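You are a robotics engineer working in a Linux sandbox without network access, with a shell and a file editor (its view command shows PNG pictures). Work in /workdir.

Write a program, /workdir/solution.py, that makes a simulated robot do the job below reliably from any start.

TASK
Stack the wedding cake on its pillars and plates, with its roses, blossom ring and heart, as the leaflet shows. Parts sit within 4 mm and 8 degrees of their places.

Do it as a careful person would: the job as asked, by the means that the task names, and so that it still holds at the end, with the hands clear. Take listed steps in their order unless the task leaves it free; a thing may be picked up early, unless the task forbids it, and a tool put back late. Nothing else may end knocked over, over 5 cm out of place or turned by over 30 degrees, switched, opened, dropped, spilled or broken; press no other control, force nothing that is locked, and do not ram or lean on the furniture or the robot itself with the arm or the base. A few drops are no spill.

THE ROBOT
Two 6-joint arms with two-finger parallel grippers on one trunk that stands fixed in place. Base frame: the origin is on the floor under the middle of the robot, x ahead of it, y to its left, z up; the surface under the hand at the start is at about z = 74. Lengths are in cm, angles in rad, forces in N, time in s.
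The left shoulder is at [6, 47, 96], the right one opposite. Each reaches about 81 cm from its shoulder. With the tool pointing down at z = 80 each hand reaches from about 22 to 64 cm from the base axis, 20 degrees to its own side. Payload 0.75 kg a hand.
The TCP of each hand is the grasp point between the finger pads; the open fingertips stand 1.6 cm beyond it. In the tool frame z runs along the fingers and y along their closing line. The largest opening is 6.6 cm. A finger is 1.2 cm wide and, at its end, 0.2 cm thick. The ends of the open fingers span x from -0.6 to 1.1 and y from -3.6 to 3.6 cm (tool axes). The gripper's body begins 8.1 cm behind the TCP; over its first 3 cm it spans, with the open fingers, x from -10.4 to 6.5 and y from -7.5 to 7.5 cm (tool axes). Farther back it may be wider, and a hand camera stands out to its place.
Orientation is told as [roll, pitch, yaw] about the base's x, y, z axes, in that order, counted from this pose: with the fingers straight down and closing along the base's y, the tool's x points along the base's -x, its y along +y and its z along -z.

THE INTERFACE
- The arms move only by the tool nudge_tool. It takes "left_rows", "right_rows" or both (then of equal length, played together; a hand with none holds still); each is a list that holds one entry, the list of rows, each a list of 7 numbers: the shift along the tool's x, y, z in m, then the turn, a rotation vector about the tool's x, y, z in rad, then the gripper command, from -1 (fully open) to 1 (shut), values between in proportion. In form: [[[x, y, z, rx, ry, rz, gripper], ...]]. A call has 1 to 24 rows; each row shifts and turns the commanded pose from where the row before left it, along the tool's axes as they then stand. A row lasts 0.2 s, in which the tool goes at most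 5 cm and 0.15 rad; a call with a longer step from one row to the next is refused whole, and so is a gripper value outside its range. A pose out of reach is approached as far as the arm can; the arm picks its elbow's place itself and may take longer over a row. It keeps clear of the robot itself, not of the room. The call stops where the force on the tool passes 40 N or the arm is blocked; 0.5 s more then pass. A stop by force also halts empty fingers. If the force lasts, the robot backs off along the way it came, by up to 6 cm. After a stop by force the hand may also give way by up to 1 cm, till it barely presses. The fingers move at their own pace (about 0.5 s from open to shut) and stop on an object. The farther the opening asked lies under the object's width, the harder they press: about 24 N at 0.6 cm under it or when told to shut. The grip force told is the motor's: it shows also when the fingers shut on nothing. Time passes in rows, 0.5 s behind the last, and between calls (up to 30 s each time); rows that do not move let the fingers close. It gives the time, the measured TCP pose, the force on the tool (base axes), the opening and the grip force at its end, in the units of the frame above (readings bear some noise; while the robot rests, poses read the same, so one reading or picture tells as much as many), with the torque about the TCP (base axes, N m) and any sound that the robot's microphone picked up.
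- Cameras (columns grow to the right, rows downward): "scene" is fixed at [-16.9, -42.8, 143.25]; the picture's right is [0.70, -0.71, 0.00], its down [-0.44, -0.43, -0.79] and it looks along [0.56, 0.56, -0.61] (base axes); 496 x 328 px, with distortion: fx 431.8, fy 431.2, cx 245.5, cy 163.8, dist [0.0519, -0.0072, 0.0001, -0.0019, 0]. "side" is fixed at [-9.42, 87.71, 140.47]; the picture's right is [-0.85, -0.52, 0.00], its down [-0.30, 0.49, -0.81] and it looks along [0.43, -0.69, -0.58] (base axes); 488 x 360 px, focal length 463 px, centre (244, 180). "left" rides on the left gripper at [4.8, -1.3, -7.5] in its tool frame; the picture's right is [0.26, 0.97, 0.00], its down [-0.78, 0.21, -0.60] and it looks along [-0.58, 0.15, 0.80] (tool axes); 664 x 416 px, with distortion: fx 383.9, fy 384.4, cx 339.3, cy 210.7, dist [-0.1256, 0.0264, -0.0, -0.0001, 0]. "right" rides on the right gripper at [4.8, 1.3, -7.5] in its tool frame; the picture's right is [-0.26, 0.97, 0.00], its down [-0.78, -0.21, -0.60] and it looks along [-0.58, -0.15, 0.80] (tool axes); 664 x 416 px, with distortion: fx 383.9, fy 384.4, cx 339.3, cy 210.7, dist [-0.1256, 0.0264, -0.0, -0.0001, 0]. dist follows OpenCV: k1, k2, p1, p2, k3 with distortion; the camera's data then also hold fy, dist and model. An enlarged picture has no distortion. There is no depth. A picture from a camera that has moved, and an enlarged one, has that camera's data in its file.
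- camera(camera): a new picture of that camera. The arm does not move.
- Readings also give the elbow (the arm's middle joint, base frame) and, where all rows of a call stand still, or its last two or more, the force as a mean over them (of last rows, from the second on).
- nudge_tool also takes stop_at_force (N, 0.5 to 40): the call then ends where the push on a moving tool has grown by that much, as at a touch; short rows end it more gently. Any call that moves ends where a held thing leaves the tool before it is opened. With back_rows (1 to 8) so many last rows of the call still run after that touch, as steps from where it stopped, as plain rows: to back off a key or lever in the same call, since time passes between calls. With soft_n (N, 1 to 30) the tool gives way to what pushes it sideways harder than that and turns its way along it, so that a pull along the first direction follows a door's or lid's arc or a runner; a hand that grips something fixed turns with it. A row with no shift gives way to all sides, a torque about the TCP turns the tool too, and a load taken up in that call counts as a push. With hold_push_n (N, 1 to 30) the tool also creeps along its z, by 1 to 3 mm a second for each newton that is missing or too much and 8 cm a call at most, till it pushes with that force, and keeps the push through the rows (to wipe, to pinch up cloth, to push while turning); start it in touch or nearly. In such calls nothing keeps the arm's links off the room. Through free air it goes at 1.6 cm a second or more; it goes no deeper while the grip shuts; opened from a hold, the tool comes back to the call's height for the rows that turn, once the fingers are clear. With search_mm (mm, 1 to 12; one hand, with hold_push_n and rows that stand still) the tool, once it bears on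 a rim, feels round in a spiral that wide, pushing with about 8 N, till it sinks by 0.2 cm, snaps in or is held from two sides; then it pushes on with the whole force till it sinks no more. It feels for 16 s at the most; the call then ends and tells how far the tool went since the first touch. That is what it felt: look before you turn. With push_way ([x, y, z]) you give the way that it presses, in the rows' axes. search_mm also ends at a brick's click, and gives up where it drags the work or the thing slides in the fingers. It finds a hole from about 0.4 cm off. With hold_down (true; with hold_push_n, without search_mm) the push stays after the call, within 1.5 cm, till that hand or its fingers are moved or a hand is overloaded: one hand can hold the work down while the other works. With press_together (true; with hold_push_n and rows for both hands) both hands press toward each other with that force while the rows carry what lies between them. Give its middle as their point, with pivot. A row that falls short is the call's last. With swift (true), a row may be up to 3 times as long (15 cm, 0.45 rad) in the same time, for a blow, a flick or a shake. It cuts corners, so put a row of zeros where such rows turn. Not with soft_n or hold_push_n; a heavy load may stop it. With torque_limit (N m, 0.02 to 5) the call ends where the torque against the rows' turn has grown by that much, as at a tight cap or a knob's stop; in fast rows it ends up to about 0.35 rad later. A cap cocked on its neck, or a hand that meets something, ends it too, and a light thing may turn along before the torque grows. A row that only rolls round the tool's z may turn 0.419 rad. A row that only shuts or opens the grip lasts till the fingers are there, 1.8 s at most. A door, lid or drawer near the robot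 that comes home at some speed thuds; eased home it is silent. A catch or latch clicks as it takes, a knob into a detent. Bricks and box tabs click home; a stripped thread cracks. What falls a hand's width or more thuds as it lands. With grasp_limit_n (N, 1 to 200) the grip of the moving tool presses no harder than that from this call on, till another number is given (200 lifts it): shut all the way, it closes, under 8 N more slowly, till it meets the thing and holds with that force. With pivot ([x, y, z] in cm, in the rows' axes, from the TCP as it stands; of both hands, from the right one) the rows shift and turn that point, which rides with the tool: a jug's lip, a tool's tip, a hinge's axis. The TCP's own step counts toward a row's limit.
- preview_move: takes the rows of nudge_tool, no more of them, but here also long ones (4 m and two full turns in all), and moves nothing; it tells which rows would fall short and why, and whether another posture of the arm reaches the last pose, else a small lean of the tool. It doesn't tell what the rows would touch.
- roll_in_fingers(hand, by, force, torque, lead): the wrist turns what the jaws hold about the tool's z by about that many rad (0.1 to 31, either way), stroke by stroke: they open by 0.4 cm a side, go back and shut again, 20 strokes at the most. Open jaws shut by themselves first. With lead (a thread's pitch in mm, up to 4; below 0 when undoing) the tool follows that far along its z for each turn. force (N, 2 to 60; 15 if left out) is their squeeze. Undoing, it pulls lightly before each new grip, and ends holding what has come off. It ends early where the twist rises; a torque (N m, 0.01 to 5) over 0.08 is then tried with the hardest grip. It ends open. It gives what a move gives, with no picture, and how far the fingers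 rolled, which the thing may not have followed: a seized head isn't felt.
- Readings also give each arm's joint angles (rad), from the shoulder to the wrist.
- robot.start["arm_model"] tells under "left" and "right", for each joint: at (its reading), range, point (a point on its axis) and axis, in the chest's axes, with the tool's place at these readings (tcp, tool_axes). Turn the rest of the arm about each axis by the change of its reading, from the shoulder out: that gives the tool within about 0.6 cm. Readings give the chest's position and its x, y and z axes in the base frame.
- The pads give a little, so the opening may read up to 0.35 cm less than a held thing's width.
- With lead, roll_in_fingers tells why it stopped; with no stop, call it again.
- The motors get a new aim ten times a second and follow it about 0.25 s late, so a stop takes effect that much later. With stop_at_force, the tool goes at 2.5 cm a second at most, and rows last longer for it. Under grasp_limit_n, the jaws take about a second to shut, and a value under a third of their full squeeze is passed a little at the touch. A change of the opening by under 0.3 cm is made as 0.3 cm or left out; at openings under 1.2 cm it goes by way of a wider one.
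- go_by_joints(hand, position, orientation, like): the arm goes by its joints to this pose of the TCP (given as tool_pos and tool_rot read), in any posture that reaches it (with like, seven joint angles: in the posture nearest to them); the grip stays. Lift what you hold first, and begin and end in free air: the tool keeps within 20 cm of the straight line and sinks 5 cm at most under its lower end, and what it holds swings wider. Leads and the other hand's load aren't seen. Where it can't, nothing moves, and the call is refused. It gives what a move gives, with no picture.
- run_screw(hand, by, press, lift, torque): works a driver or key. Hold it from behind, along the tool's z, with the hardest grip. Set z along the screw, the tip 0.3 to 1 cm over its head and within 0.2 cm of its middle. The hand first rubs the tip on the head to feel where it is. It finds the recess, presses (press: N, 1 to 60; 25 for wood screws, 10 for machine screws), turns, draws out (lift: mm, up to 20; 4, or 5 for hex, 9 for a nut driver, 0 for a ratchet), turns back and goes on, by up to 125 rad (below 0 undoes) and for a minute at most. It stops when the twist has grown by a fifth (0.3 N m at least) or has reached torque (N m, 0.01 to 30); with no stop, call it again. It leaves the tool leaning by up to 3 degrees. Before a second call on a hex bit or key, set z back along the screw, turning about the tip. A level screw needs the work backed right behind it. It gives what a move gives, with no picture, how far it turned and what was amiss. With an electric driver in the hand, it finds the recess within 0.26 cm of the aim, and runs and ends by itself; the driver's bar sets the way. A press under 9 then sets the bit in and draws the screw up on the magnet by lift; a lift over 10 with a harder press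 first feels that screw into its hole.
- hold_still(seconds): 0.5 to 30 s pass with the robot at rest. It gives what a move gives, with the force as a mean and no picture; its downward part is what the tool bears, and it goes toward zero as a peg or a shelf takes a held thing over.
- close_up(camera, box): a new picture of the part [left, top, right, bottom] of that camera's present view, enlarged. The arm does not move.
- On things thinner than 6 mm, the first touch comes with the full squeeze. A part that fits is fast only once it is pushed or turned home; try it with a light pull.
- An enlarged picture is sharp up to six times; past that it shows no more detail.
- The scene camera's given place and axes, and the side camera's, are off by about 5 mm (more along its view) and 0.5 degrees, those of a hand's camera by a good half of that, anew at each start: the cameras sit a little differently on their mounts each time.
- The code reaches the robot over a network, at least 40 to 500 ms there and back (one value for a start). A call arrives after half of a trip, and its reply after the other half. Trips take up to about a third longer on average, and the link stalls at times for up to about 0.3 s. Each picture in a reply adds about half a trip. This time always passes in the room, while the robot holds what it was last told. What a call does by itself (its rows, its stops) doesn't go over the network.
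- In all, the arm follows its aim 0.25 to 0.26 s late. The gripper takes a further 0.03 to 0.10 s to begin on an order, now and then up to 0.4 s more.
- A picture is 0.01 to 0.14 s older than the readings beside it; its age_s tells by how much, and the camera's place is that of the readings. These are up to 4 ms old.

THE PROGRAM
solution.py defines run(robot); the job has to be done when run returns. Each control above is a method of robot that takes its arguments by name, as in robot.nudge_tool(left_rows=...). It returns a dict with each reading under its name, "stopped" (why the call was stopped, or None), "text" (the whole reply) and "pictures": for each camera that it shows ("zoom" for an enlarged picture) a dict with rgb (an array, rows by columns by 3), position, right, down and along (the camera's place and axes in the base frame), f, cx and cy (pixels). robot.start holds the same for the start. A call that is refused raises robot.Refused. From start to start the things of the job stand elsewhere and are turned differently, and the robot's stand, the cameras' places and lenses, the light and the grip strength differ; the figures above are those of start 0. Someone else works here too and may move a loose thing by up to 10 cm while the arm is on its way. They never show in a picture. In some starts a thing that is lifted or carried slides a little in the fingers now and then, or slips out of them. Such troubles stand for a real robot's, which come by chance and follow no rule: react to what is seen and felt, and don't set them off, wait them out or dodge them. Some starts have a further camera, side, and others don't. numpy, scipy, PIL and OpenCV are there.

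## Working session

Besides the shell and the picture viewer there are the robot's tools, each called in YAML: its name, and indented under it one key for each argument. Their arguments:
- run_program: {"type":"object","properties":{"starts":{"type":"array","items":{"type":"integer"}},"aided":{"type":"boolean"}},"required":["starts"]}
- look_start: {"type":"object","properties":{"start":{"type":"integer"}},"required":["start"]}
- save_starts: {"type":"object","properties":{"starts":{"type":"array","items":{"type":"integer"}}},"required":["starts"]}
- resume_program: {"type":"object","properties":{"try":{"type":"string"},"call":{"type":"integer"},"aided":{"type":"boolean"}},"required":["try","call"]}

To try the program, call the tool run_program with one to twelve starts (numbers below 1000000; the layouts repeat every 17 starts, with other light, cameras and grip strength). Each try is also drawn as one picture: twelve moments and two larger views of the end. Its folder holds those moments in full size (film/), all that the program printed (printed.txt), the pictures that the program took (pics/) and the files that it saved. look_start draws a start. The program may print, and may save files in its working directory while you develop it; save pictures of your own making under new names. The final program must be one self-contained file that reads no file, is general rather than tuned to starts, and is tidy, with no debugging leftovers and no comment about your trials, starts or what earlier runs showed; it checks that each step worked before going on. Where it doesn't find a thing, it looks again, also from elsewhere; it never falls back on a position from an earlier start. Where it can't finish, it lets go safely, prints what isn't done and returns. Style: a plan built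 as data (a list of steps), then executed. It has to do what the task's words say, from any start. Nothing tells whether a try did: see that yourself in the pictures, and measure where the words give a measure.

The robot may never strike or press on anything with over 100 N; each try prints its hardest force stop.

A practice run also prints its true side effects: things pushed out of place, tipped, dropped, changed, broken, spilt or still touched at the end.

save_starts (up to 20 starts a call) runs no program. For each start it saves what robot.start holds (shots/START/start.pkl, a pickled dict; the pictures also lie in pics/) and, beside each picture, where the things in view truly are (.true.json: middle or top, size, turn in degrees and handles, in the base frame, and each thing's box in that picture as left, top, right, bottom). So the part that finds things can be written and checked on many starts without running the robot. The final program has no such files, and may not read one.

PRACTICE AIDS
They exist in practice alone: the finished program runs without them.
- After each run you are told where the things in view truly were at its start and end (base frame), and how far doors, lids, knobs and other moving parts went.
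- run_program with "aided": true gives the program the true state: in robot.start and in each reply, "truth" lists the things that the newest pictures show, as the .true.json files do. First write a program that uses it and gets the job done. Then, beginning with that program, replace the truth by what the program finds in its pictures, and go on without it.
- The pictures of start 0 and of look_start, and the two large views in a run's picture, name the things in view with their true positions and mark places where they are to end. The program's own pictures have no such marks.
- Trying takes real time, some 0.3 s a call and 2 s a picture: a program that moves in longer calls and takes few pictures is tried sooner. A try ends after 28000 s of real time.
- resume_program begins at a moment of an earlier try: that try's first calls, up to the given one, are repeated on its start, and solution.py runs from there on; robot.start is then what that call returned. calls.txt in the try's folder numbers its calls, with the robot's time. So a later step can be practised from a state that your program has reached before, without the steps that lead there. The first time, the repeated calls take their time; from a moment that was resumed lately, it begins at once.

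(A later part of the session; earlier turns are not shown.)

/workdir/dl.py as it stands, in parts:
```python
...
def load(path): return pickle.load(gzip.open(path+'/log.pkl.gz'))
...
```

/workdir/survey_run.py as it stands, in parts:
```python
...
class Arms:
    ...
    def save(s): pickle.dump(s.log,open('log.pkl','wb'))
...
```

run_program:
  starts: [1041,1042,1043,1044,1045,1046,1047,1048,1049,1050,1051,1052]

```text
start 1041: the program ran to its end; ended at 1478 s after 721 calls; force stops 0; side effects: none; picture: runs/030_start1041/film.png
truly, at the start (base frame, cm): bottom cake tier middle [33.0, 10.0, 78.1], turned -90.0 degrees; pink sugar rose middle [29.0, 34.6, 76.4], turned -75.0 degrees; pink sugar rose middle [31.5, -4.6, 76.4], turned 9.0 degrees; pink sugar rose middle [35.0, 36.6, 76.4], turned 3.0 degrees; pink sugar rose middle [29.4, -11.6, 76.4], turned -97.0 degrees; red sugar rose middle [24.6, 26.3, 76.6], turned -89.0 degrees; long pillar middle [40.4, 26.7, 77.9], turned -89.0 degrees; long pillar middle [44.7, -2.2, 74.9], turned 164.0 degrees; long pillar middle [40.0, 34.8, 77.9], turned 63.0 degrees; long pillar middle [33.7, -9.3, 77.9], turned -120.0 degrees; large separator plate middle [25.7, -21.8, 76.5], turned -97.0 degrees; middle cake tier middle [38.4, 48.1, 78.0], turned 92.0 degrees; red sugar rose middle [24.5, -5.8, 76.6], turned -97.0 degrees; short pillar middle [43.8, 24.5, 77.1], turned -119.0 degrees; short pillar middle [36.9, -5.2, 77.1], turned 113.0 degrees; short pillar middle [35.2, 31.8, 77.1], turned -89.0 degrees
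truly, at the end (base frame, cm): bottom cake tier middle [33.0, 10.0, 78.1], turned -90.0 degrees; pink sugar rose middle [40.2, 10.0, 82.1], turned -60.0 degrees; pink sugar rose middle [33.0, 2.8, 82.1], turned 9.0 degrees; pink sugar rose middle [33.0, 17.2, 82.1], turned -26.0 degrees; pink sugar rose middle [25.8, 10.0, 82.1], turned -81.0 degrees; red sugar rose middle [33.2, 9.9, 94.1], turned -62.0 degrees; long pillar middle [36.7, 13.7, 83.6], turned -103.0 degrees; long pillar middle [29.3, 6.3, 83.6], turned 74.0 degrees; long pillar middle [29.3, 13.6, 83.6], turned 63.0 degrees; long pillar middle [36.7, 6.3, 83.6], turned -59.0 degrees; large separator plate middle [33.1, 9.9, 87.7], turned -180.0 degrees; middle cake tier middle [33.1, 9.9, 90.3], turned 1.0 degrees; red sugar rose middle [33.0, 10.0, 82.9], turned -112.0 degrees; short pillar middle [30.4, 12.6, 94.0], turned -88.0 degrees; short pillar middle [30.5, 7.1, 94.0], turned 125.0 degrees; short pillar middle [35.8, 12.6, 94.0], turned -88.0 degrees

start 1042: the program ran to its end; ended at 1846 s after 762 calls; force stops 0; side effects: none; picture: runs/030_start1042/film.png
truly, at the start (base frame, cm): bottom cake tier middle [33.0, 10.0, 78.1], turned -90.0 degrees; pink sugar rose middle [30.8, 28.8, 76.4], turned -95.0 degrees; pink sugar rose middle [30.6, -6.3, 76.4], turned -90.0 degrees; pink sugar rose middle [33.2, 33.7, 75.8], turned -172.0 degrees; pink sugar rose middle [30.6, -11.5, 76.4], turned -90.0 degrees; red sugar rose middle [25.2, 29.3, 76.6], turned -95.0 degrees; long pillar middle [41.0, 28.0, 77.9], turned -95.0 degrees; long pillar middle [39.1, -4.3, 77.9], turned -170.0 degrees; long pillar middle [41.4, 33.1, 77.9], turned -95.0 degrees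; long pillar middle [39.6, -12.6, 77.9], turned 16.0 degrees; large separator plate middle [28.2, -22.1, 76.5], turned -90.0 degrees; middle cake tier middle [41.0, 45.5, 78.0], turned 174.0 degrees; red sugar rose middle [25.0, -6.3, 76.6], turned -90.0 degrees; short pillar middle [34.6, 26.8, 77.1], turned 98.0 degrees; short pillar middle [49.0, -4.7, 74.9], turned 139.0 degrees; short pillar middle [36.4, 33.6, 77.1], turned -95.0 degrees
truly, at the end (base frame, cm): bottom cake tier middle [33.0, 10.0, 78.1], turned -90.0 degrees; pink sugar rose middle [40.2, 10.0, 82.1], turned -108.0 degrees; pink sugar rose middle [25.8, 10.0, 82.1], turned -76.0 degrees; pink sugar rose middle [32.9, 17.2, 82.1], turned 103.0 degrees; pink sugar rose middle [33.0, 2.8, 82.1], turned -72.0 degrees; red sugar rose middle [32.9, 10.1, 94.1], turned -80.0 degrees; long pillar middle [36.7, 13.7, 83.6], turned -124.0 degrees; long pillar middle [29.3, 6.4, 83.6], turned -153.0 degrees; long pillar middle [29.3, 13.8, 83.6], turned -109.0 degrees; long pillar middle [36.7, 6.3, 83.6], turned 76.0 degrees; large separator plate middle [32.9, 10.1, 87.7], turned 180.0 degrees; middle cake tier middle [32.9, 10.1, 90.3], turned 90.0 degrees; red sugar rose middle [33.0, 10.0, 82.9], turned -107.0 degrees; short pillar middle [30.3, 12.8, 94.0], turned -174.0 degrees; short pillar middle [30.2, 7.3, 94.0], turned -131.0 degrees; short pillar middle [35.6, 12.7, 94.0], turned -112.0 degrees

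start 1043: the program ran to its end; ended at 1813 s after 742 calls; force stops 0; side effects: none; picture: runs/030_start1043/film.png
truly, at the start (base frame, cm): bottom cake tier middle [31.3, 10.5, 78.1], turned -90.0 degrees; pink sugar rose middle [30.6, 26.3, 76.4], turned -90.0 degrees; pink sugar rose middle [30.6, -6.3, 76.4], turned -90.0 degrees; pink sugar rose middle [28.9, 33.1, 76.4], turned 176.0 degrees; pink sugar rose middle [30.6, -11.5, 76.4], turned -90.0 degrees; red sugar rose middle [25.0, 26.3, 76.6], turned -90.0 degrees; long pillar middle [40.8, 26.3, 77.9], turned -90.0 degrees; long pillar middle [40.8, -6.3, 77.9], turned -90.0 degrees; long pillar middle [45.3, 26.8, 77.9], turned 35.0 degrees; long pillar middle [40.8, -11.5, 77.9], turned -90.0 degrees; large separator plate middle [28.2, -22.1, 76.5], turned -90.0 degrees; middle cake tier middle [44.5, 44.6, 78.0], turned -44.0 degrees; red sugar rose middle [25.0, -6.3, 76.6], turned -90.0 degrees; short pillar middle [37.4, 33.1, 77.1], turned 123.0 degrees; short pillar middle [35.8, -6.3, 77.1], turned -90.0 degrees; short pillar middle [33.6, 32.7, 77.1], turned 139.0 degrees
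truly, at the end (base frame, cm): bottom cake tier middle [31.3, 10.6, 78.1], turned -90.0 degrees; pink sugar rose middle [38.4, 10.6, 82.1], turned -107.0 degrees; pink sugar rose middle [31.3, 3.4, 82.1], turned -74.0 degrees; pink sugar rose middle [31.2, 17.7, 82.1], turned 147.0 degrees; pink sugar rose middle [24.0, 10.5, 82.1], turned -59.0 degrees; red sugar rose middle [31.3, 10.5, 94.1], turned -74.0 degrees; long pillar middle [27.5, 14.3, 83.6], turned -123.0 degrees; long pillar middle [35.0, 6.9, 83.6], turned -60.0 degrees; long pillar middle [35.0, 14.3, 83.6], turned 5.0 degrees; long pillar middle [27.5, 6.8, 83.6], turned -62.0 degrees; large separator plate middle [31.3, 10.5, 87.7], turned -179.0 degrees; middle cake tier middle [31.3, 10.5, 90.3], turned -89.0 degrees; red sugar rose middle [31.3, 10.6, 82.9], turned -106.0 degrees; short pillar middle [34.0, 13.3, 94.0], turned 124.0 degrees; short pillar middle [28.6, 7.8, 94.0], turned -104.0 degrees; short pillar middle [28.5, 13.2, 94.0], turned 139.0 degrees

start 1044: the program ran to its end; ended at 2380 s after 968 calls; force stops 0; side effects: none; picture: runs/030_start1044/film.png
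truly, at the start (base frame, cm): bottom cake tier middle [34.3, 5.0, 78.1], turned -90.0 degrees; pink sugar rose middle [36.1, 31.0, 76.4], turned 172.0 degrees; pink sugar rose middle [40.7, -9.2, 76.4], turned 6.0 degrees; pink sugar rose middle [30.6, 26.5, 76.4], turned -90.0 degrees; pink sugar rose middle [30.6, -16.5, 76.4], turned -90.0 degrees; red sugar rose middle [26.2, 20.0, 76.6], turned -106.0 degrees; long pillar middle [43.4, 21.4, 77.9], turned 127.0 degrees; long pillar middle [45.2, -9.5, 77.9], turned 163.0 degrees; long pillar middle [40.7, 29.5, 77.9], turned 179.0 degrees; long pillar middle [40.8, -16.5, 77.9], turned -90.0 degrees; large separator plate middle [28.2, -27.1, 76.5], turned -90.0 degrees; middle cake tier middle [41.6, 45.3, 78.0], turned -62.0 degrees; red sugar rose middle [25.0, -11.3, 76.6], turned -90.0 degrees; short pillar middle [35.8, 21.3, 77.1], turned -90.0 degrees; short pillar middle [35.8, -11.3, 77.1], turned -90.0 degrees; short pillar middle [34.4, 25.2, 77.1], turned -106.0 degrees
truly, at the end (base frame, cm): bottom cake tier middle [34.3, 5.0, 78.1], turned -90.0 degrees; pink sugar rose middle [34.3, 12.2, 82.1], turned 143.0 degrees; pink sugar rose middle [27.1, 5.0, 82.1], turned 37.0 degrees; pink sugar rose middle [41.5, 5.0, 82.1], turned -104.0 degrees; pink sugar rose middle [34.3, -2.2, 82.1], turned -73.0 degrees; red sugar rose middle [43.6, 28.8, 76.0], turned -113.0 degrees; long pillar middle [37.9, 8.8, 83.6], turned 97.0 degrees; long pillar middle [38.0, 1.3, 83.6], turned 177.0 degrees; long pillar middle [30.6, 8.7, 83.6], turned -177.0 degrees; long pillar middle [30.6, 1.3, 83.6], turned -105.0 degrees; large separator plate middle [34.3, 5.1, 87.7], turned 90.0 degrees; middle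 cake tier middle [34.4, 5.1, 90.3], turned -90.0 degrees; short pillar middle [35.9, 21.2, 77.1], turned -90.0 degrees; short pillar middle [35.7, -11.4, 77.1], turned -90.0 degrees; short pillar middle [34.5, 25.0, 77.1], turned -106.0 degrees; short pillar middle [35.7, -16.6, 77.1], turned -90.0 degrees
Stopped, as a part (red) is not where it should be. Not done: the upper red rose, the short pillars, the small plate, the top tier, the blossom ring, the heart

start 1045: the program ran to its end; ended at 1679 s after 769 calls; force stops 0; side effects: none; picture: runs/030_start1045/film.png
truly, at the start (base frame, cm): bottom cake tier middle [43.0, 0.0, 78.1], turned -90.0 degrees; pink sugar rose middle [38.8, 18.3, 76.4], turned -88.0 degrees; pink sugar rose middle [40.3, -16.2, 76.4], turned -87.0 degrees; pink sugar rose middle [38.7, 23.5, 76.4], turned -88.0 degrees; pink sugar rose middle [40.6, -21.4, 76.4], turned -87.0 degrees; red sugar rose middle [33.2, 18.1, 76.6], turned -88.0 degrees; long pillar middle [49.0, 18.7, 77.9], turned -88.0 degrees; long pillar middle [50.2, -14.0, 77.9], turned 12.0 degrees; long pillar middle [48.8, 23.9, 77.9], turned -88.0 degrees; long pillar middle [50.8, -20.8, 77.9], turned -87.0 degrees; large separator plate middle [38.8, -32.1, 76.5], turned -87.0 degrees; middle cake tier middle [52.2, 39.9, 78.0], turned -84.0 degrees; red sugar rose middle [34.7, -16.5, 76.6], turned -87.0 degrees; short pillar middle [45.4, 19.4, 77.1], turned -109.0 degrees; short pillar middle [44.1, -14.9, 77.1], turned 64.0 degrees; short pillar middle [57.1, 11.4, 76.3], turned 168.0 degrees
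truly, at the end (base frame, cm): bottom cake tier middle [43.0, 0.0, 78.1], turned -90.0 degrees; pink sugar rose middle [43.0, 7.2, 82.1], turned -104.0 degrees; pink sugar rose middle [43.0, -7.2, 82.1], turned -73.0 degrees; pink sugar rose middle [35.8, 0.0, 82.1], turned -115.0 degrees; pink sugar rose middle [50.2, 0.0, 82.1], turned -104.0 degrees; red sugar rose middle [43.0, 0.0, 82.9], turned -28.0 degrees; long pillar middle [46.7, 3.7, 83.6], turned -103.0 degrees; long pillar middle [39.3, 3.7, 83.6], turned 42.0 degrees; long pillar middle [39.3, -3.8, 83.6], turned -117.0 degrees; long pillar middle [46.7, -3.8, 83.6], turned -43.0 degrees; large separator plate middle [43.1, -0.1, 87.7], turned -90.0 degrees; middle cake tier middle [43.1, -0.1, 90.3], turned 180.0 degrees; red sugar rose middle [43.1, -0.1, 94.1], turned -100.0 degrees; short pillar middle [40.3, 2.6, 94.0], turned -66.0 degrees; short pillar middle [45.8, 2.6, 94.0], turned 49.0 degrees; short pillar middle [45.8, -2.8, 94.0], turned 125.0 degrees

start 1046: the program ran to its end; ended at 1504 s after 727 calls; force stops 0; side effects: none; picture: runs/030_start1046/film.png
truly, at the start (base frame, cm): bottom cake tier middle [38.0, 15.0, 78.1], turned -90.0 degrees; pink sugar rose middle [35.6, 31.3, 76.4], turned -90.0 degrees; pink sugar rose middle [35.4, -1.3, 76.4], turned -89.0 degrees; pink sugar rose middle [35.6, 36.5, 76.4], turned -90.0 degrees; pink sugar rose middle [35.5, -6.5, 76.4], turned -89.0 degrees; red sugar rose middle [30.0, 31.3, 76.6], turned -90.0 degrees; long pillar middle [51.5, 31.0, 77.1], turned 55.0 degrees; long pillar middle [49.7, -0.3, 77.9], turned -173.0 degrees; long pillar middle [45.8, 36.5, 77.9], turned -90.0 degrees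; long pillar middle [45.7, -6.4, 77.9], turned -89.0 degrees; large separator plate middle [33.2, -17.2, 76.5], turned -89.0 degrees; middle cake tier middle [47.8, 53.1, 78.0], turned 118.0 degrees; red sugar rose middle [29.8, -1.4, 76.6], turned -89.0 degrees; short pillar middle [41.8, 26.6, 75.6], turned 179.0 degrees; short pillar middle [40.6, -1.3, 77.1], turned -89.0 degrees; short pillar middle [40.8, 36.5, 77.1], turned -90.0 degrees
truly, at the end (base frame, cm): bottom cake tier middle [38.0, 15.0, 78.1], turned -90.0 degrees; pink sugar rose middle [45.2, 15.0, 82.1], turned -120.0 degrees; pink sugar rose middle [38.0, 22.2, 82.1], turned -44.0 degrees; pink sugar rose middle [30.8, 15.0, 82.1], turned -136.0 degrees; pink sugar rose middle [38.0, 7.8, 82.1], turned -59.0 degrees; red sugar rose middle [38.0, 15.0, 94.1], turned -121.0 degrees; long pillar middle [34.3, 18.7, 83.6], turned 40.0 degrees; long pillar middle [41.7, 11.3, 83.6], turned -145.0 degrees; long pillar middle [41.8, 18.7, 83.6], turned -90.0 degrees; long pillar middle [34.3, 11.4, 83.6], turned -46.0 degrees; large separator plate middle [38.0, 15.0, 87.7], turned -90.0 degrees; middle cake tier middle [38.0, 15.0, 90.3], turned 90.0 degrees; red sugar rose middle [38.0, 15.0, 82.9], turned -119.0 degrees; short pillar middle [40.7, 17.7, 94.0], turned -4.0 degrees; short pillar middle [40.7, 12.2, 94.0], turned -108.0 degrees; short pillar middle [35.3, 17.6, 94.0], turned -59.0 degrees

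start 1047: the program ran to its end; ended at 1666 s after 757 calls; force stops 0; side effects: none; picture: runs/030_start1047/film.png
truly, at the start (base frame, cm): bottom cake tier middle [40.6, 5.2, 78.1], turned -86.0 degrees; pink sugar rose middle [35.0, 22.4, 76.4], turned -90.0 degrees; pink sugar rose middle [35.6, -11.3, 76.4], turned -90.0 degrees; pink sugar rose middle [35.0, 27.6, 76.4], turned -90.0 degrees; pink sugar rose middle [33.3, -16.0, 75.8], turned 50.0 degrees; red sugar rose middle [40.2, 23.6, 76.6], turned -112.0 degrees; long pillar middle [45.2, 22.5, 77.9], turned -90.0 degrees; long pillar middle [45.8, -11.3, 77.9], turned -90.0 degrees; long pillar middle [45.2, 27.7, 77.9], turned -90.0 degrees; long pillar middle [45.8, -16.5, 77.9], turned -90.0 degrees; large separator plate middle [33.2, -27.1, 76.5], turned -90.0 degrees; middle cake tier middle [51.4, 43.9, 77.8], turned 138.0 degrees; red sugar rose middle [30.0, -11.3, 76.6], turned -90.0 degrees; short pillar middle [39.1, 34.1, 77.1], turned 111.0 degrees; short pillar middle [50.0, -10.8, 77.1], turned 54.0 degrees; short pillar middle [38.7, 40.3, 77.1], turned -150.0 degrees
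truly, at the end (base frame, cm): bottom cake tier middle [40.6, 5.2, 78.1], turned -86.0 degrees; pink sugar rose middle [47.8, 5.7, 82.1], turned -105.0 degrees; pink sugar rose middle [41.1, -2.0, 82.1], turned -60.0 degrees; pink sugar rose middle [40.0, 12.4, 82.1], turned -105.0 degrees; pink sugar rose middle [33.4, 4.7, 82.1], turned -56.0 degrees; red sugar rose middle [40.7, 5.2, 94.1], turned -142.0 degrees; long pillar middle [36.6, 8.7, 83.6], turned -91.0 degrees; long pillar middle [37.2, 1.2, 83.6], turned -75.0 degrees; long pillar middle [44.0, 9.2, 83.6], turned -80.0 degrees; long pillar middle [44.5, 1.7, 83.6], turned -30.0 degrees; large separator plate middle [40.6, 5.2, 87.7], turned 94.0 degrees; middle cake tier middle [40.7, 5.2, 90.3], turned -176.0 degrees; red sugar rose middle [40.5, 5.2, 82.9], turned -16.0 degrees; short pillar middle [43.6, 2.7, 94.0], turned -175.0 degrees; short pillar middle [38.2, 2.4, 94.0], turned 68.0 degrees; short pillar middle [43.2, 8.1, 94.0], turned -150.0 degrees

start 1048: the program ran to its end; ended at 1475 s after 712 calls; force stops 0; side effects: none; picture: runs/030_start1048/film.png
truly, at the start (base frame, cm): bottom cake tier middle [46.4, 5.6, 78.1], turned -92.0 degrees; pink sugar rose middle [46.2, 22.2, 76.4], turned -61.0 degrees; pink sugar rose middle [45.6, -11.3, 76.4], turned -90.0 degrees; pink sugar rose middle [44.9, 27.6, 76.4], turned -91.0 degrees; pink sugar rose middle [45.6, -16.5, 76.4], turned -90.0 degrees; red sugar rose middle [39.2, 22.5, 76.6], turned -91.0 degrees; long pillar middle [56.2, 23.0, 77.9], turned 165.0 degrees; long pillar middle [60.3, -10.1, 77.9], turned 106.0 degrees; long pillar middle [55.1, 27.3, 77.9], turned -91.0 degrees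; long pillar middle [57.1, -13.6, 77.9], turned -104.0 degrees; large separator plate middle [43.2, -27.1, 76.5], turned -90.0 degrees; middle cake tier middle [59.6, 42.0, 78.0], turned 147.0 degrees; red sugar rose middle [40.0, -11.3, 76.6], turned -90.0 degrees; short pillar middle [51.0, 30.3, 77.1], turned -19.0 degrees; short pillar middle [50.8, -11.3, 77.1], turned -90.0 degrees; short pillar middle [61.7, 19.4, 76.3], turned 176.0 degrees
truly, at the end (base frame, cm): bottom cake tier middle [46.4, 5.6, 78.1], turned -92.0 degrees; pink sugar rose middle [53.6, 5.3, 82.1], turned -91.0 degrees; pink sugar rose middle [39.2, 5.8, 82.1], turned -48.0 degrees; pink sugar rose middle [46.6, 12.8, 82.1], turned -106.0 degrees; pink sugar rose middle [46.2, -1.6, 82.1], turned -105.0 degrees; red sugar rose middle [46.4, 5.6, 94.1], turned -121.0 degrees; long pillar middle [50.2, 9.2, 83.6], turned 150.0 degrees; long pillar middle [49.9, 1.7, 83.6], turned 121.0 degrees; long pillar middle [42.8, 9.4, 83.6], turned -107.0 degrees; long pillar middle [42.5, 2.0, 83.6], turned -73.0 degrees; large separator plate middle [46.4, 5.6, 87.7], turned -92.0 degrees; middle cake tier middle [46.4, 5.5, 90.3], turned 89.0 degrees; red sugar rose middle [46.4, 5.6, 82.9], turned -14.0 degrees; short pillar middle [49.2, 8.1, 94.0], turned -6.0 degrees; short pillar middle [43.7, 2.8, 94.0], turned -62.0 degrees; short pillar middle [43.8, 8.2, 94.0], turned 162.0 degrees

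start 1049: the program ran to its end; ended at 1503 s after 711 calls; force stops 0; side effects: none; picture: runs/030_start1049/film.png
truly, at the start (base frame, cm): bottom cake tier middle [33.0, 20.0, 78.1], turned -90.0 degrees; pink sugar rose middle [33.3, 36.2, 76.4], turned 155.0 degrees; pink sugar rose middle [30.6, 3.7, 76.4], turned -90.0 degrees; pink sugar rose middle [28.7, 41.3, 76.4], turned -87.0 degrees; pink sugar rose middle [30.6, -1.5, 76.4], turned -90.0 degrees; red sugar rose middle [23.4, 35.9, 76.6], turned -87.0 degrees; long pillar middle [39.2, 36.6, 77.9], turned -87.0 degrees; long pillar middle [42.6, 5.5, 77.9], turned 61.0 degrees; long pillar middle [38.9, 41.8, 77.9], turned -87.0 degrees; long pillar middle [40.8, -1.5, 77.9], turned -90.0 degrees; large separator plate middle [28.2, -12.1, 76.5], turned -90.0 degrees; middle cake tier middle [41.0, 60.9, 77.9], turned -70.0 degrees; red sugar rose middle [25.0, 3.7, 76.6], turned -90.0 degrees; short pillar middle [46.7, 34.2, 74.9], turned -122.0 degrees; short pillar middle [38.2, 4.5, 77.1], turned 129.0 degrees; short pillar middle [33.9, 41.6, 77.1], turned -87.0 degrees
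truly, at the end (base frame, cm): bottom cake tier middle [33.0, 20.0, 78.1], turned -90.0 degrees; pink sugar rose middle [33.1, 12.8, 82.1], turned 125.0 degrees; pink sugar rose middle [40.2, 20.0, 82.1], turned -61.0 degrees; pink sugar rose middle [25.9, 20.0, 82.1], turned -117.0 degrees; pink sugar rose middle [33.0, 27.2, 82.1], turned -29.0 degrees; red sugar rose middle [33.1, 19.9, 94.1], turned -87.0 degrees; long pillar middle [36.7, 23.7, 83.6], turned -106.0 degrees; long pillar middle [29.3, 23.7, 83.6], turned 32.0 degrees; long pillar middle [36.7, 16.3, 83.6], turned -89.0 degrees; long pillar middle [29.3, 16.3, 83.6], turned -103.0 degrees; large separator plate middle [33.1, 19.9, 87.7], turned -90.0 degrees; middle cake tier middle [33.1, 19.9, 90.3], turned -180.0 degrees; red sugar rose middle [33.0, 20.0, 82.9], turned -105.0 degrees; short pillar middle [30.4, 17.2, 94.0], turned -32.0 degrees; short pillar middle [35.8, 17.2, 94.0], turned 101.0 degrees; short pillar middle [35.8, 22.6, 94.0], turned -85.0 degrees

start 1050: the program ran to its end; ended at 1734 s after 713 calls; force stops 0; side effects: none; picture: runs/030_start1050/film.png
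truly, at the start (base frame, cm): bottom cake tier middle [38.0, 5.0, 78.1], turned -90.0 degrees; pink sugar rose middle [40.8, 22.5, 76.4], turned 138.0 degrees; pink sugar rose middle [35.6, -11.3, 76.4], turned -90.0 degrees; pink sugar rose middle [34.6, 26.5, 76.4], turned -91.0 degrees; pink sugar rose middle [35.6, -16.5, 76.4], turned -90.0 degrees; red sugar rose middle [28.9, 21.4, 76.6], turned -91.0 degrees; long pillar middle [43.4, 29.2, 77.9], turned -173.0 degrees; long pillar middle [53.6, -11.6, 74.9], turned -89.0 degrees; long pillar middle [44.9, 33.0, 77.9], turned 4.0 degrees; long pillar middle [45.0, -17.7, 77.9], turned 73.0 degrees; large separator plate middle [33.2, -27.1, 76.5], turned -90.0 degrees; middle cake tier middle [46.4, 43.7, 78.0], turned -57.0 degrees; red sugar rose middle [30.0, -11.3, 76.6], turned -90.0 degrees; short pillar middle [48.6, 19.5, 77.1], turned 72.0 degrees; short pillar middle [40.8, -11.3, 77.1], turned -90.0 degrees; short pillar middle [39.6, 29.3, 77.1], turned 91.0 degrees
truly, at the end (base frame, cm): bottom cake tier middle [38.0, 5.0, 78.1], turned -90.0 degrees; pink sugar rose middle [38.0, 12.2, 82.1], turned 122.0 degrees; pink sugar rose middle [30.8, 5.0, 82.1], turned -45.0 degrees; pink sugar rose middle [45.2, 5.0, 82.1], turned -121.0 degrees; pink sugar rose middle [38.0, -2.2, 82.1], turned -70.0 degrees; long pillar middle [41.7, 8.7, 83.6], turned -173.0 degrees; long pillar middle [41.7, 1.2, 83.6], turned -120.0 degrees; long pillar middle [34.3, 8.7, 83.6], turned -2.0 degrees; long pillar middle [34.3, 1.3, 83.6], turned 119.0 degrees; large separator plate middle [38.0, 5.0, 87.7], turned 0.0 degrees; middle cake tier middle [38.1, 4.9, 90.3], turned -90.0 degrees; red sugar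 rose middle [38.0, 5.0, 82.9], turned -106.0 degrees; short pillar middle [40.8, 7.6, 94.0], turned 50.0 degrees; short pillar middle [35.3, 2.2, 94.0], turned -74.0 degrees; short pillar middle [35.4, 7.7, 94.0], turned 121.0 degrees; short pillar middle [40.8, 2.2, 94.0], turned 58.0 degrees

start 1051: the program ran to its end; ended at 1829 s after 829 calls; force stops 0; side effects: none; picture: runs/030_start1051/film.png
truly, at the start (base frame, cm): bottom cake tier middle [44.1, 9.9, 78.1], turned -89.0 degrees; pink sugar rose middle [39.2, 27.1, 76.4], turned -92.0 degrees; pink sugar rose middle [41.8, -5.0, 76.4], turned 108.0 degrees; pink sugar rose middle [39.4, 32.3, 76.4], turned -92.0 degrees; pink sugar rose middle [40.6, -11.5, 76.4], turned -90.0 degrees; red sugar rose middle [33.6, 27.3, 76.6], turned -92.0 degrees; long pillar middle [49.4, 26.7, 77.9], turned -92.0 degrees; long pillar middle [52.7, -4.0, 77.9], turned 173.0 degrees; long pillar middle [48.5, 30.3, 77.9], turned -144.0 degrees; long pillar middle [49.8, -10.0, 77.9], turned 176.0 degrees; large separator plate middle [38.2, -22.1, 76.5], turned -90.0 degrees; middle cake tier middle [53.2, 45.7, 78.0], turned -82.0 degrees; red sugar rose middle [35.0, -6.3, 76.6], turned -90.0 degrees; short pillar middle [44.4, 26.9, 77.1], turned -92.0 degrees; short pillar middle [45.8, -6.3, 77.1], turned -90.0 degrees; short pillar middle [53.5, 24.4, 77.1], turned -172.0 degrees
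truly, at the end (base frame, cm): bottom cake tier middle [38.2, 10.8, 78.1], turned -89.0 degrees; pink sugar rose middle [38.1, 18.0, 82.1], turned -99.0 degrees; pink sugar rose middle [38.4, 3.6, 82.1], turned 123.0 degrees; pink sugar rose middle [45.4, 11.0, 82.1], turned -123.0 degrees; pink sugar rose middle [31.0, 10.6, 82.1], turned -34.0 degrees; red sugar rose middle [38.2, 10.7, 94.1], turned -107.0 degrees; long pillar middle [41.9, 14.6, 83.6], turned -121.0 degrees; long pillar middle [34.5, 14.4, 83.6], turned -143.0 degrees; long pillar middle [42.0, 7.1, 83.6], turned -154.0 degrees; large separator plate middle [38.2, 10.8, 87.7], turned -89.0 degrees; middle cake tier middle [38.2, 10.7, 90.3], turned -90.0 degrees; red sugar rose middle [38.3, 10.8, 82.9], turned -119.0 degrees; short pillar middle [40.9, 13.4, 94.0], turned -91.0 degrees; short pillar middle [35.5, 8.0, 94.0], turned -96.0 degrees; short pillar middle [35.5, 13.4, 94.0], turned 152.0 degrees; short pillar middle [40.9, 8.0, 94.0], turned 132.0 degrees

start 1052: the program ran to its end; ended at 1672 s after 758 calls; force stops 0; side effects: none; picture: runs/030_start1052/film.png
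truly, at the start (base frame, cm): bottom cake tier middle [34.8, 4.9, 78.1], turned -90.0 degrees; pink sugar rose middle [30.6, 21.3, 76.4], turned -90.0 degrees; pink sugar rose middle [30.5, -11.1, 76.4], turned -90.0 degrees; pink sugar rose middle [30.6, 26.5, 76.4], turned -90.0 degrees; pink sugar rose middle [30.5, -16.3, 76.4], turned -90.0 degrees; red sugar rose middle [36.0, 24.1, 76.6], turned 100.0 degrees; long pillar middle [38.9, 21.7, 77.9], turned -98.0 degrees; long pillar middle [41.3, -9.1, 77.9], turned -76.0 degrees; long pillar middle [40.8, 26.5, 77.9], turned -90.0 degrees; long pillar middle [42.0, -13.7, 77.9], turned -109.0 degrees; large separator plate middle [28.1, -26.9, 76.5], turned -90.0 degrees; middle cake tier middle [48.4, 40.1, 77.7], turned 109.0 degrees; red sugar rose middle [24.9, -11.1, 76.6], turned -90.0 degrees; short pillar middle [35.8, 21.3, 77.1], turned -90.0 degrees; short pillar middle [37.0, -10.3, 77.1], turned -78.0 degrees; short pillar middle [47.5, 19.9, 76.0], turned 120.0 degrees
truly, at the end (base frame, cm): bottom cake tier middle [28.7, 3.3, 78.1], turned -89.0 degrees; pink sugar rose middle [35.9, 3.4, 82.1], turned 172.0 degrees; pink sugar rose middle [21.4, 3.2, 82.1], turned -74.0 degrees; pink sugar rose middle [28.6, 10.5, 82.1], turned -103.0 degrees; pink sugar rose middle [28.7, -3.9, 82.1], turned -76.0 degrees; red sugar rose middle [28.7, 3.2, 94.1], turned 86.0 degrees; long pillar middle [32.4, -0.3, 83.6], turned -97.0 degrees; long pillar middle [24.9, 6.9, 83.6], turned -45.0 degrees; long pillar middle [25.0, -0.5, 83.6], turned -93.0 degrees; long pillar middle [32.3, 7.0, 83.6], turned -77.0 degrees; large separator plate middle [28.7, 3.2, 87.7], turned -179.0 degrees; middle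 cake tier middle [28.7, 3.2, 90.3], turned 1.0 degrees; red sugar rose middle [28.7, 3.3, 82.9], turned -74.0 degrees; short pillar middle [26.0, 5.9, 94.0], turned 0.0 degrees; short pillar middle [31.5, 0.6, 94.0], turned -62.0 degrees; short pillar middle [26.1, 0.5, 94.0], turned 151.0 degrees
```

View /workdir/runs/030_start1044/film.png

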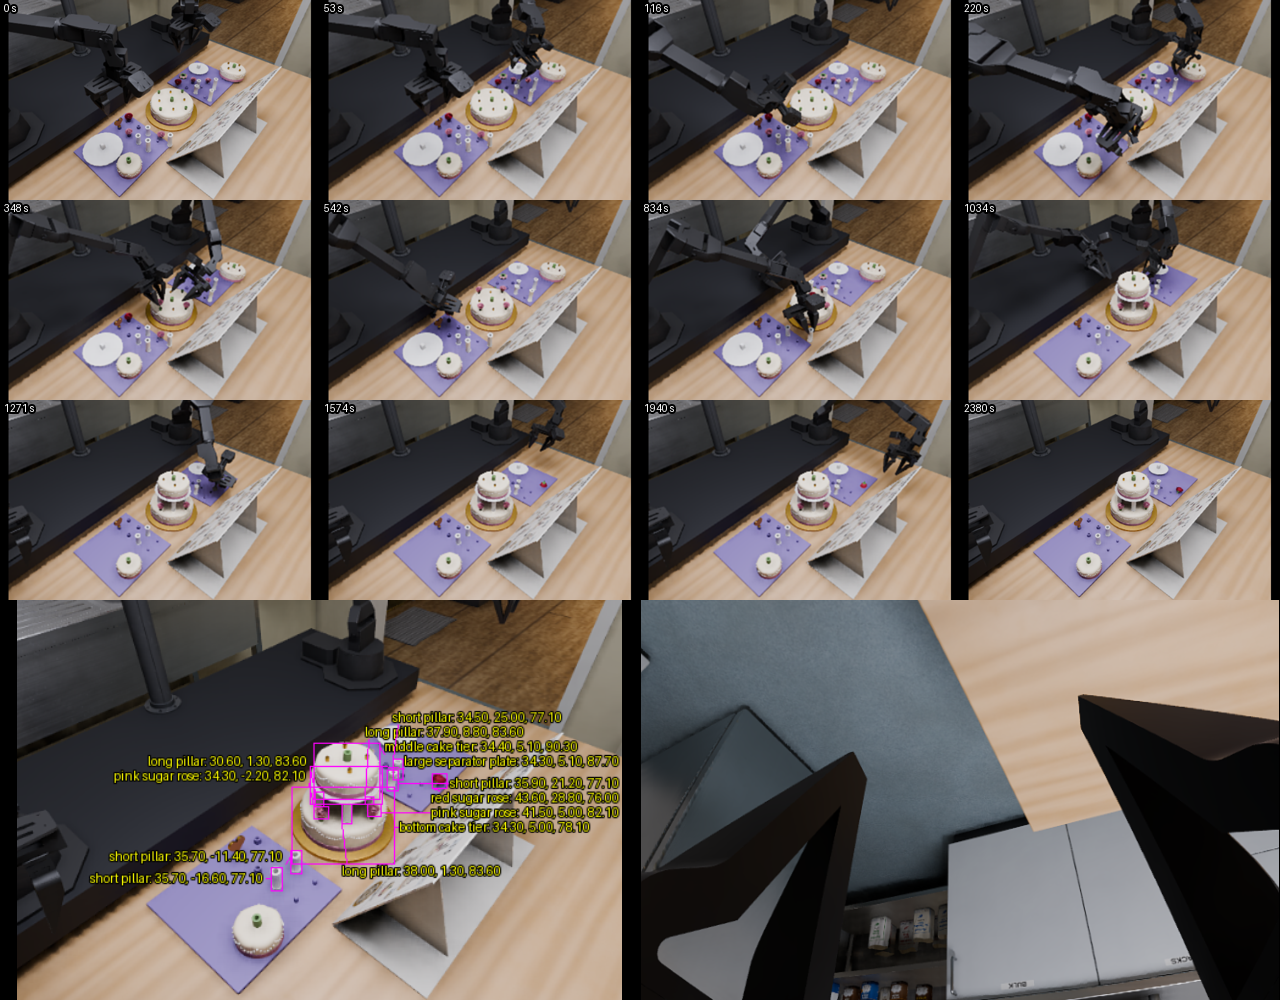

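```bash
cd /workdir; cat t84.py t85.py; grep -c hold_still runs/030_*/calls.txt; ls runs/030_start1044; sed -n '380,470p' runs/030_start1044/calls.txt | cut -c1-160
```

```text
import sys,glob,os,cv2,numpy as np
from PIL import Image
ims=[]
for path in sorted(glob.glob('runs/%s_start*'%sys.argv[1])):
    F=sorted((f for f in os.listdir(path+'/pics') if f.endswith('_zoom.png')),key=lambda f:int(f.split('_')[0]))
    for f in F[-2:]:
        im=cv2.resize(np.array(Image.open(path+'/pics/'+f).convert('RGB')),(365,228),interpolation=cv2.INTER_AREA)
        ims.append(cv2.putText(im,path.split('start')[1],(4,18),0,0.6,(255,0,0),2))
while len(ims)%4: ims.append(ims[0]*0)
Image.fromarray(np.vstack([np.hstack(ims[k:k+4]) for k in range(0,len(ims),4)])).save('view/a.png')
import sys,os,json,cv2,numpy as np
from PIL import Image
path=sys.argv[1];C=[l.split() for l in open(path+'/calls.txt')];cu=[int(c[0]) for c in C if c[3]=='close_up']
F=sorted((f for f in os.listdir(path+'/pics') if f.endswith('_zoom.png')),key=lambda f:int(f.split('_')[0]));ims=[]
for k,f in zip(cu,F):
    if int(sys.argv[2])<=k<int(sys.argv[3]):
        j=json.load(open(path+'/pics/'+f[:-4]+'.json'));print(k,np.round(j['position'],1),np.round(j['along'],2))
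        ims.append(cv2.putText(cv2.resize(np.array(Image.open(path+'/pics/'+f).convert('RGB')),(365,228),interpolation=cv2.INTER_AREA),str(k),(4,18),0,0.6,(255,0,0),2))
ims=ims[:16]
while len(ims)%4: ims.append(ims[0]*0)
Image.fromarray(np.vstack([np.hstack(ims[k:k+4]) for k in range(0,len(ims),4)])).save('view/a.png')
runs/030_start1041/calls.txt:0
runs/030_start1042/calls.txt:0
runs/030_start1043/calls.txt:0
runs/030_start1044/calls.txt:0
runs/030_start1045/calls.txt:0
runs/030_start1046/calls.txt:0
runs/030_start1047/calls.txt:1
runs/030_start1048/calls.txt:0
runs/030_start1049/calls.txt:0
runs/030_start1050/calls.txt:0
runs/030_start1051/calls.txt:1
runs/030_start1052/calls.txt:0
calls.txt
film
film.png
pics
printed.txt
solution.py
380 912.2 s nudge_tool
381 917.8 s nudge_tool
382 921.1 s nudge_tool
383 921.2 s close_up
384 927.7 s nudge_tool
385 933.1 s nudge_tool
386 934.4 s nudge_tool
387 934.6 s close_up
388 934.8 s close_up
389 938.4 s nudge_tool
390 940.6 s nudge_tool
391 942.9 s nudge_tool
392 945.2 s nudge_tool
393 947.5 s nudge_tool
394 949.7 s nudge_tool
395 949.9 s close_up
396 950.1 s close_up
397 952.9 s nudge_tool
398 953.1 s close_up
399 953.4 s close_up
400 954.9 s nudge_tool
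401 957.9 s nudge_tool
402 958.0 s close_up
403 958.3 s close_up
404 960.3 s nudge_tool
405 961.5 s nudge_tool
406 965.6 s nudge_tool
407 965.9 s close_up
408 967.9 s nudge_tool
409 970.1 s nudge_tool
410 972.4 s nudge_tool
411 974.5 s nudge_tool
412 975.7 s nudge_tool
413 978.2 s nudge_tool
414 984.1 s nudge_tool
415 989.7 s nudge_tool
416 991.8 s nudge_tool
417 996.5 s nudge_tool
418 996.6 s close_up
419 1003.2 s nudge_tool
420 1007.2 s nudge_tool
421 1007.4 s close_up
422 1007.6 s close_up
423 1011.1 s nudge_tool
424 1013.4 s nudge_tool
425 1013.6 s close_up
426 1013.8 s close_up
427 1016.2 s nudge_tool
428 1016.4 s close_up
429 1016.6 s close_up
430 1019.3 s nudge_tool
431 1019.5 s close_up
432 1019.8 s close_up
433 1021.7 s nudge_tool
434 1021.9 s close_up
435 1022.1 s close_up
436 1023.7 s nudge_tool
437 1026.5 s nudge_tool
438 1026.7 s close_up
439 1027.0 s close_up
440 1029.0 s nudge_tool
441 1033.9 s nudge_tool
442 1034.0 s close_up
443 1039.8 s nudge_tool
444 1041.7 s nudge_tool
445 1042.9 s nudge_tool
446 1048.5 s nudge_tool
447 1052.4 s nudge_tool
448 1052.6 s close_up
449 1058.2 s nudge_tool
450 1058.4 s close_up
451 1064.1 s nudge_tool
452 1065.8 s nudge_tool
453 1065.9 s close_up
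454 1071.8 s nudge_tool
455 1075.1 s nudge_tool
456 1075.3 s close_up
457 1081.0 s nudge_tool
458 1082.7 s nudge_tool
459 1082.8 s close_up
460 1088.5 s nudge_tool
461 1090.8 s nudge_tool
462 1090.9 s close_up
463 1094.4 s nudge_tool
464 1094.6 s close_up
465 1100.0 s nudge_tool
466 1100.2 s close_up
467 1106.1 s nudge_tool
468 1108.8 s nudge_tool
469 1108.9 s close_up
470 1114.1 s nudge_tool
```

```bash
cd /workdir && python t85.py runs/030_start1044 440 500 && awk '{printf "%s%s", ($4=="close_up"?"C":"n"), (NR%50==0?" "NR" "$2"\n":"")}' runs/030_start1044/calls.txt
```

```text
442 [34.4 26.1 86.3] [-0.67 -0.62 -0.41]
448 [33.6 21.2 99.4] [-0.17 -0.09 -0.98]
450 [28.  39.3 95.3] [ 0.05 -0.6  -0.8 ]
453 [ 9.8 13.  94.7] [ 0.8   0.14 -0.59]
456 [46.3 28.8 95.3] [-0.63 -0.35 -0.69]
459 [12.5 21.  94.8] [ 0.74 -0.36 -0.57]
462 [22.9 19.9 98.8] [ 0.11 -0.18 -0.98]
464 [34.8 34.5 95.4] [-0.42 -0.55 -0.72]
466 [30.9 25.6 94.1] [-0.3  -0.77 -0.56]
469 [14.8 16.7 94. ] [ 0.79  0.14 -0.6 ]
471 [31.4 20.3 96.9] [-0.03  0.14 -0.99]
474 [30.9 26.2 94. ] [-0.29 -0.77 -0.56]
477 [15.4 16.5 93.9] [ 0.66  0.14 -0.74]
479 [31.8 20.  96.9] [-0.03  0.14 -0.99]
482 [38.  28.5 94.9] [-0.53 -0.19 -0.82]
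484 [19.6 29.4 94.9] [ 0.42 -0.43 -0.8 ]
486 [19.  27.2 96.2] [ 0.39 -0.47 -0.79]
489 [28.2 18.8 88.4] [ 0.12  0.04 -0.99]
nCnCnnCnnCnnCnCnCnnCnCnnCnCnCnCnnCnnCnnCnnCnnCnCnC 50 129.2
nnCnCnnCnnCnCnCnnCnCnCnnCnCnnnCnnnnnnnnCnnCCnnnCCn 100 290.6
CCnnCCnnnnCnnnnnnnnnnCnCCnnnnCCnCCnnCCnCnnnnnnnnnn 150 401.4
nCnnnnCCnnnCCnCCnnCCnnnnCnnnnnnnnnnCnnCCnnCCnCCnnC 200 514.3
CnnnCnnnnnnnnnnCnnCCnnCCnCCnnCCnnnnnnCnnnnnnnnnCnn 250 639.4
nCCnnnnCCnCCnnCCnnCnnnnnnnnnCnnCCnnnnnCCnnnnCCnCCn 300 739.5
nCCnnnCnnnnnnnnnCnnCCnnnnnCCnCCnCCnnCCnnCnnnnnnnnC 350 846.8
nnCCnnnnCCnCCnnCCnnCnnnnnnnnnnnnCnnnCCnnnnnnCCnCCn 400 954.9
nCCnnnCnnnnnnnnnnCnnCCnnCCnCCnCCnCCnnCCnnCnnnnnCnC 450 1058.4
nnCnnCnnCnnCnCnCnnCnCnnCnnCnCnnCnCnCnnCnnnnnnnnnnn 500 1190.7
nnnnnCnCnnCnCnCnCnnCnnCnnnnnnnnnnnnnnnnCnCnCnCnnCn 550 1319.5
CnCnnCnnnnnnnnnnnnnnnnnCnCnnCnCnnCnCnCnnCnnnnnnnnn 600 1437.1
nnnnnnnnnCnCnnCnCnnCnnCnCnnCnnnnnnnnnnnnnnnnnCnCnn 650 1567.9
CnCnnCnnCnCnnnCnnnnnnnnnnnnnnnnCnCnnCnCnCnCnCnnCnn 700 1689.2
nnnnnnnnnnnnnnnnnCnCnnCnCnnCnnCnCnnCnnnnnnnnnnnnnn 750 1815.4
nnnCnCnnCnCnnCnCnnCnnCnnnnnnnnnnnnnnnnCnCnCnnCnCnn 800 1941.4
CnnCnnCnnnnnnnnnnnnnnnnCnnCnCnCnCnCnCnnnnCnnnnnnnn 850 2073.0
nnnnnnnnnCnCnCnnCnnCnCnnCnnnCnnnnnnnnnnnnnnnnnCnnC 900 2200.6
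nCnCnCnCnnCnnCnnnnnnnnnnnnnnnnnnCnnCnnCnnCnnCnCnCn 950 2331.4
nCnnnnnnnnnnnnnnnn
```

View /workdir/view/a.png

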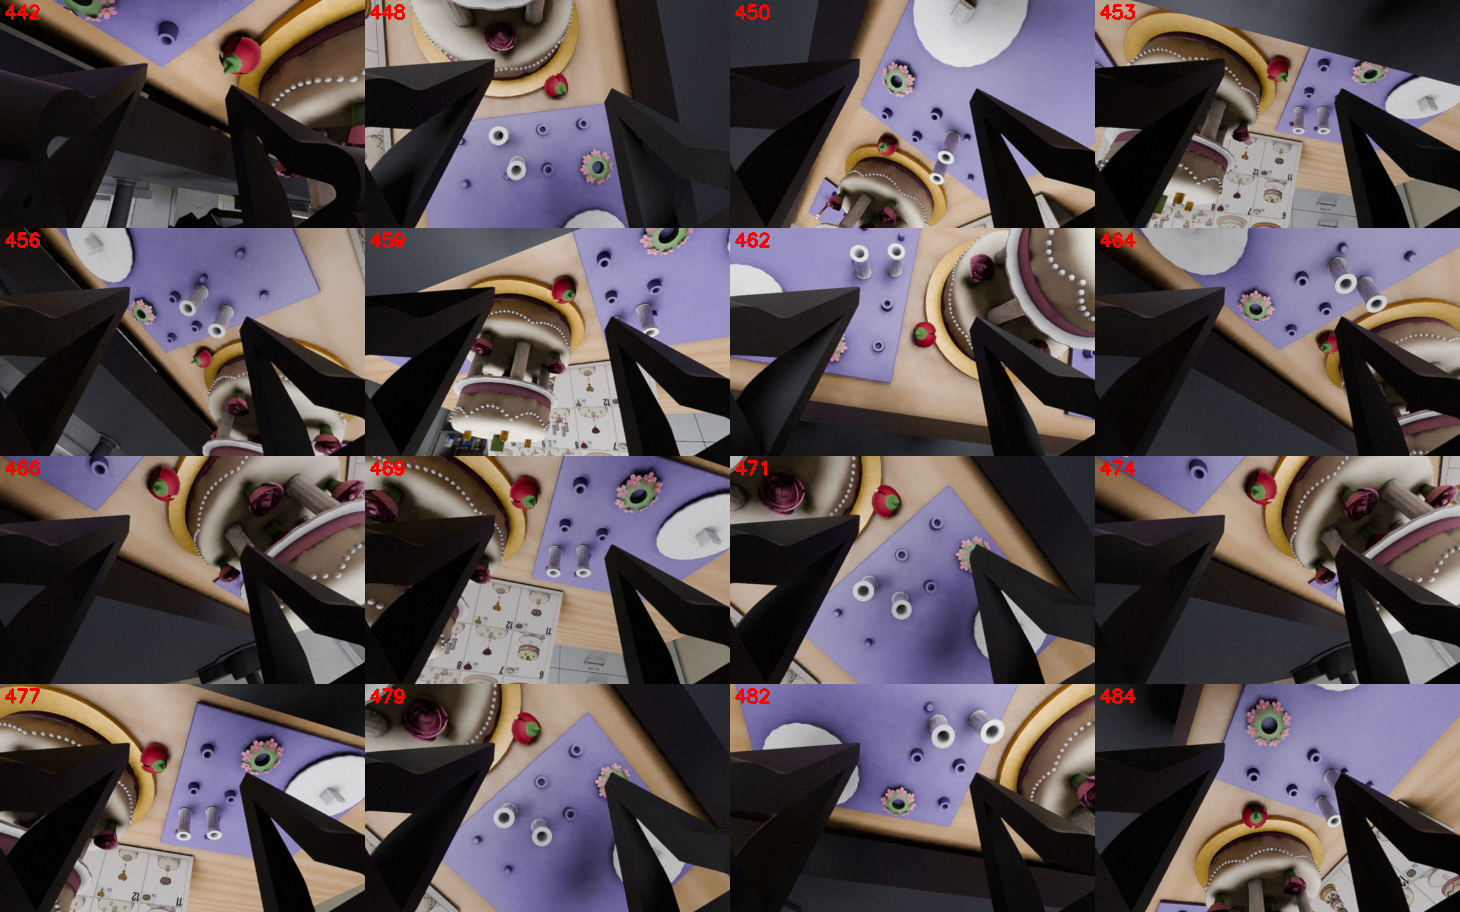

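```bash
cd /workdir && cat > t88.py <<'E'
import sys,os,json,cv2,numpy as np
from PIL import Image
path=sys.argv[1];C=[l.split() for l in open(path+'/calls.txt')];cu=[int(c[0]) for c in C if c[3]=='close_up']
F=sorted((f for f in os.listdir(path+'/pics') if f.endswith('_zoom.png')),key=lambda f:int(f.split('_')[0]));ims=[]
S=[int(a) for a in sys.argv[2:]]
if not S: S=[k for k,n in zip(cu,cu[1:]) if k>480 and n-k>10]; S=sorted(S+[cu[cu.index(k)+1] for k in S])
for k,f in zip(cu,F):
    if k in S:
        j=json.load(open(path+'/pics/'+f[:-4]+'.json'));print(k,np.round(j['position'],1),np.round(j['along'],2))
        ims.append(cv2.putText(cv2.resize(np.array(Image.open(path+'/pics/'+f).convert('RGB')),(365,228),interpolation=cv2.INTER_AREA),str(k),(4,18),0,0.6,(255,0,0),2))
ims=ims[:20]
while len(ims)%4: ims.append(ims[0]*0)
Image.fromarray(np.vstack([np.hstack(ims[k:k+4]) for k in range(0,len(ims),4)])).save('view/a.png')
E
python t88.py runs/030_start1044
```

```text
489 [28.2 18.8 88.4] [ 0.12  0.04 -0.99]
506 [47.7 34.9 98. ] [-0.18 -0.08 -0.98]
523 [44.5 35.8 88.9] [-0.12  0.14 -0.98]
540 [46.8 19.3 98.6] [-0.09  0.27 -0.96]
556 [49.5 44.8 77.5] [-0.43 -0.9   0.08]
574 [40.3 30.8 99. ] [-0.18 -0.08 -0.98]
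591 [35.3 34.5 89. ] [ 0.08  0.19 -0.98]
610 [29.5 29.1 99.1] [ 0.46  0.02 -0.89]
628 [44.4 33.  88.5] [ 0.17  0.18 -0.97]
646 [29.4 29.2 98.9] [ 0.46  0.02 -0.89]
665 [50.1 45.1 77.9] [-0.52 -0.85  0.07]
682 [41.  23.8 98.9] [-0.02  0.16 -0.99]
698 [49.4 45.6 77.6] [-0.46 -0.88  0.08]
718 [29.4 29.2 99.1] [ 0.47  0.03 -0.88]
736 [41.5 31.9 88.5] [ 0.22 -0.09 -0.97]
754 [29.4 29.4 99. ] [ 0.46  0.02 -0.89]
772 [43.8 37.2 89.1] [-0.17  0.1  -0.98]
789 [28.5 46.7 95.4] [ 0.39 -0.47 -0.8 ]
807 [44.  32.8 88.6] [ 0.21  0.09 -0.97]
824 [44.8 19.2 98.6] [-0.09  0.27 -0.96]
842 [39.6 31.6 88.8] [ 0.25 -0.07 -0.96]
860 [46.6 19.  98.3] [-0.1   0.27 -0.96]
879 [42.7 30.6 88.6] [ 0.21 -0.1  -0.97]
897 [37.8 42.1 95.2] [ 0.05 -0.6  -0.8 ]
914 [39.7 32.  88.4] [ 0.21 -0.15 -0.97]
933 [39.7 42.  95.3] [ 0.05 -0.59 -0.8 ]
```

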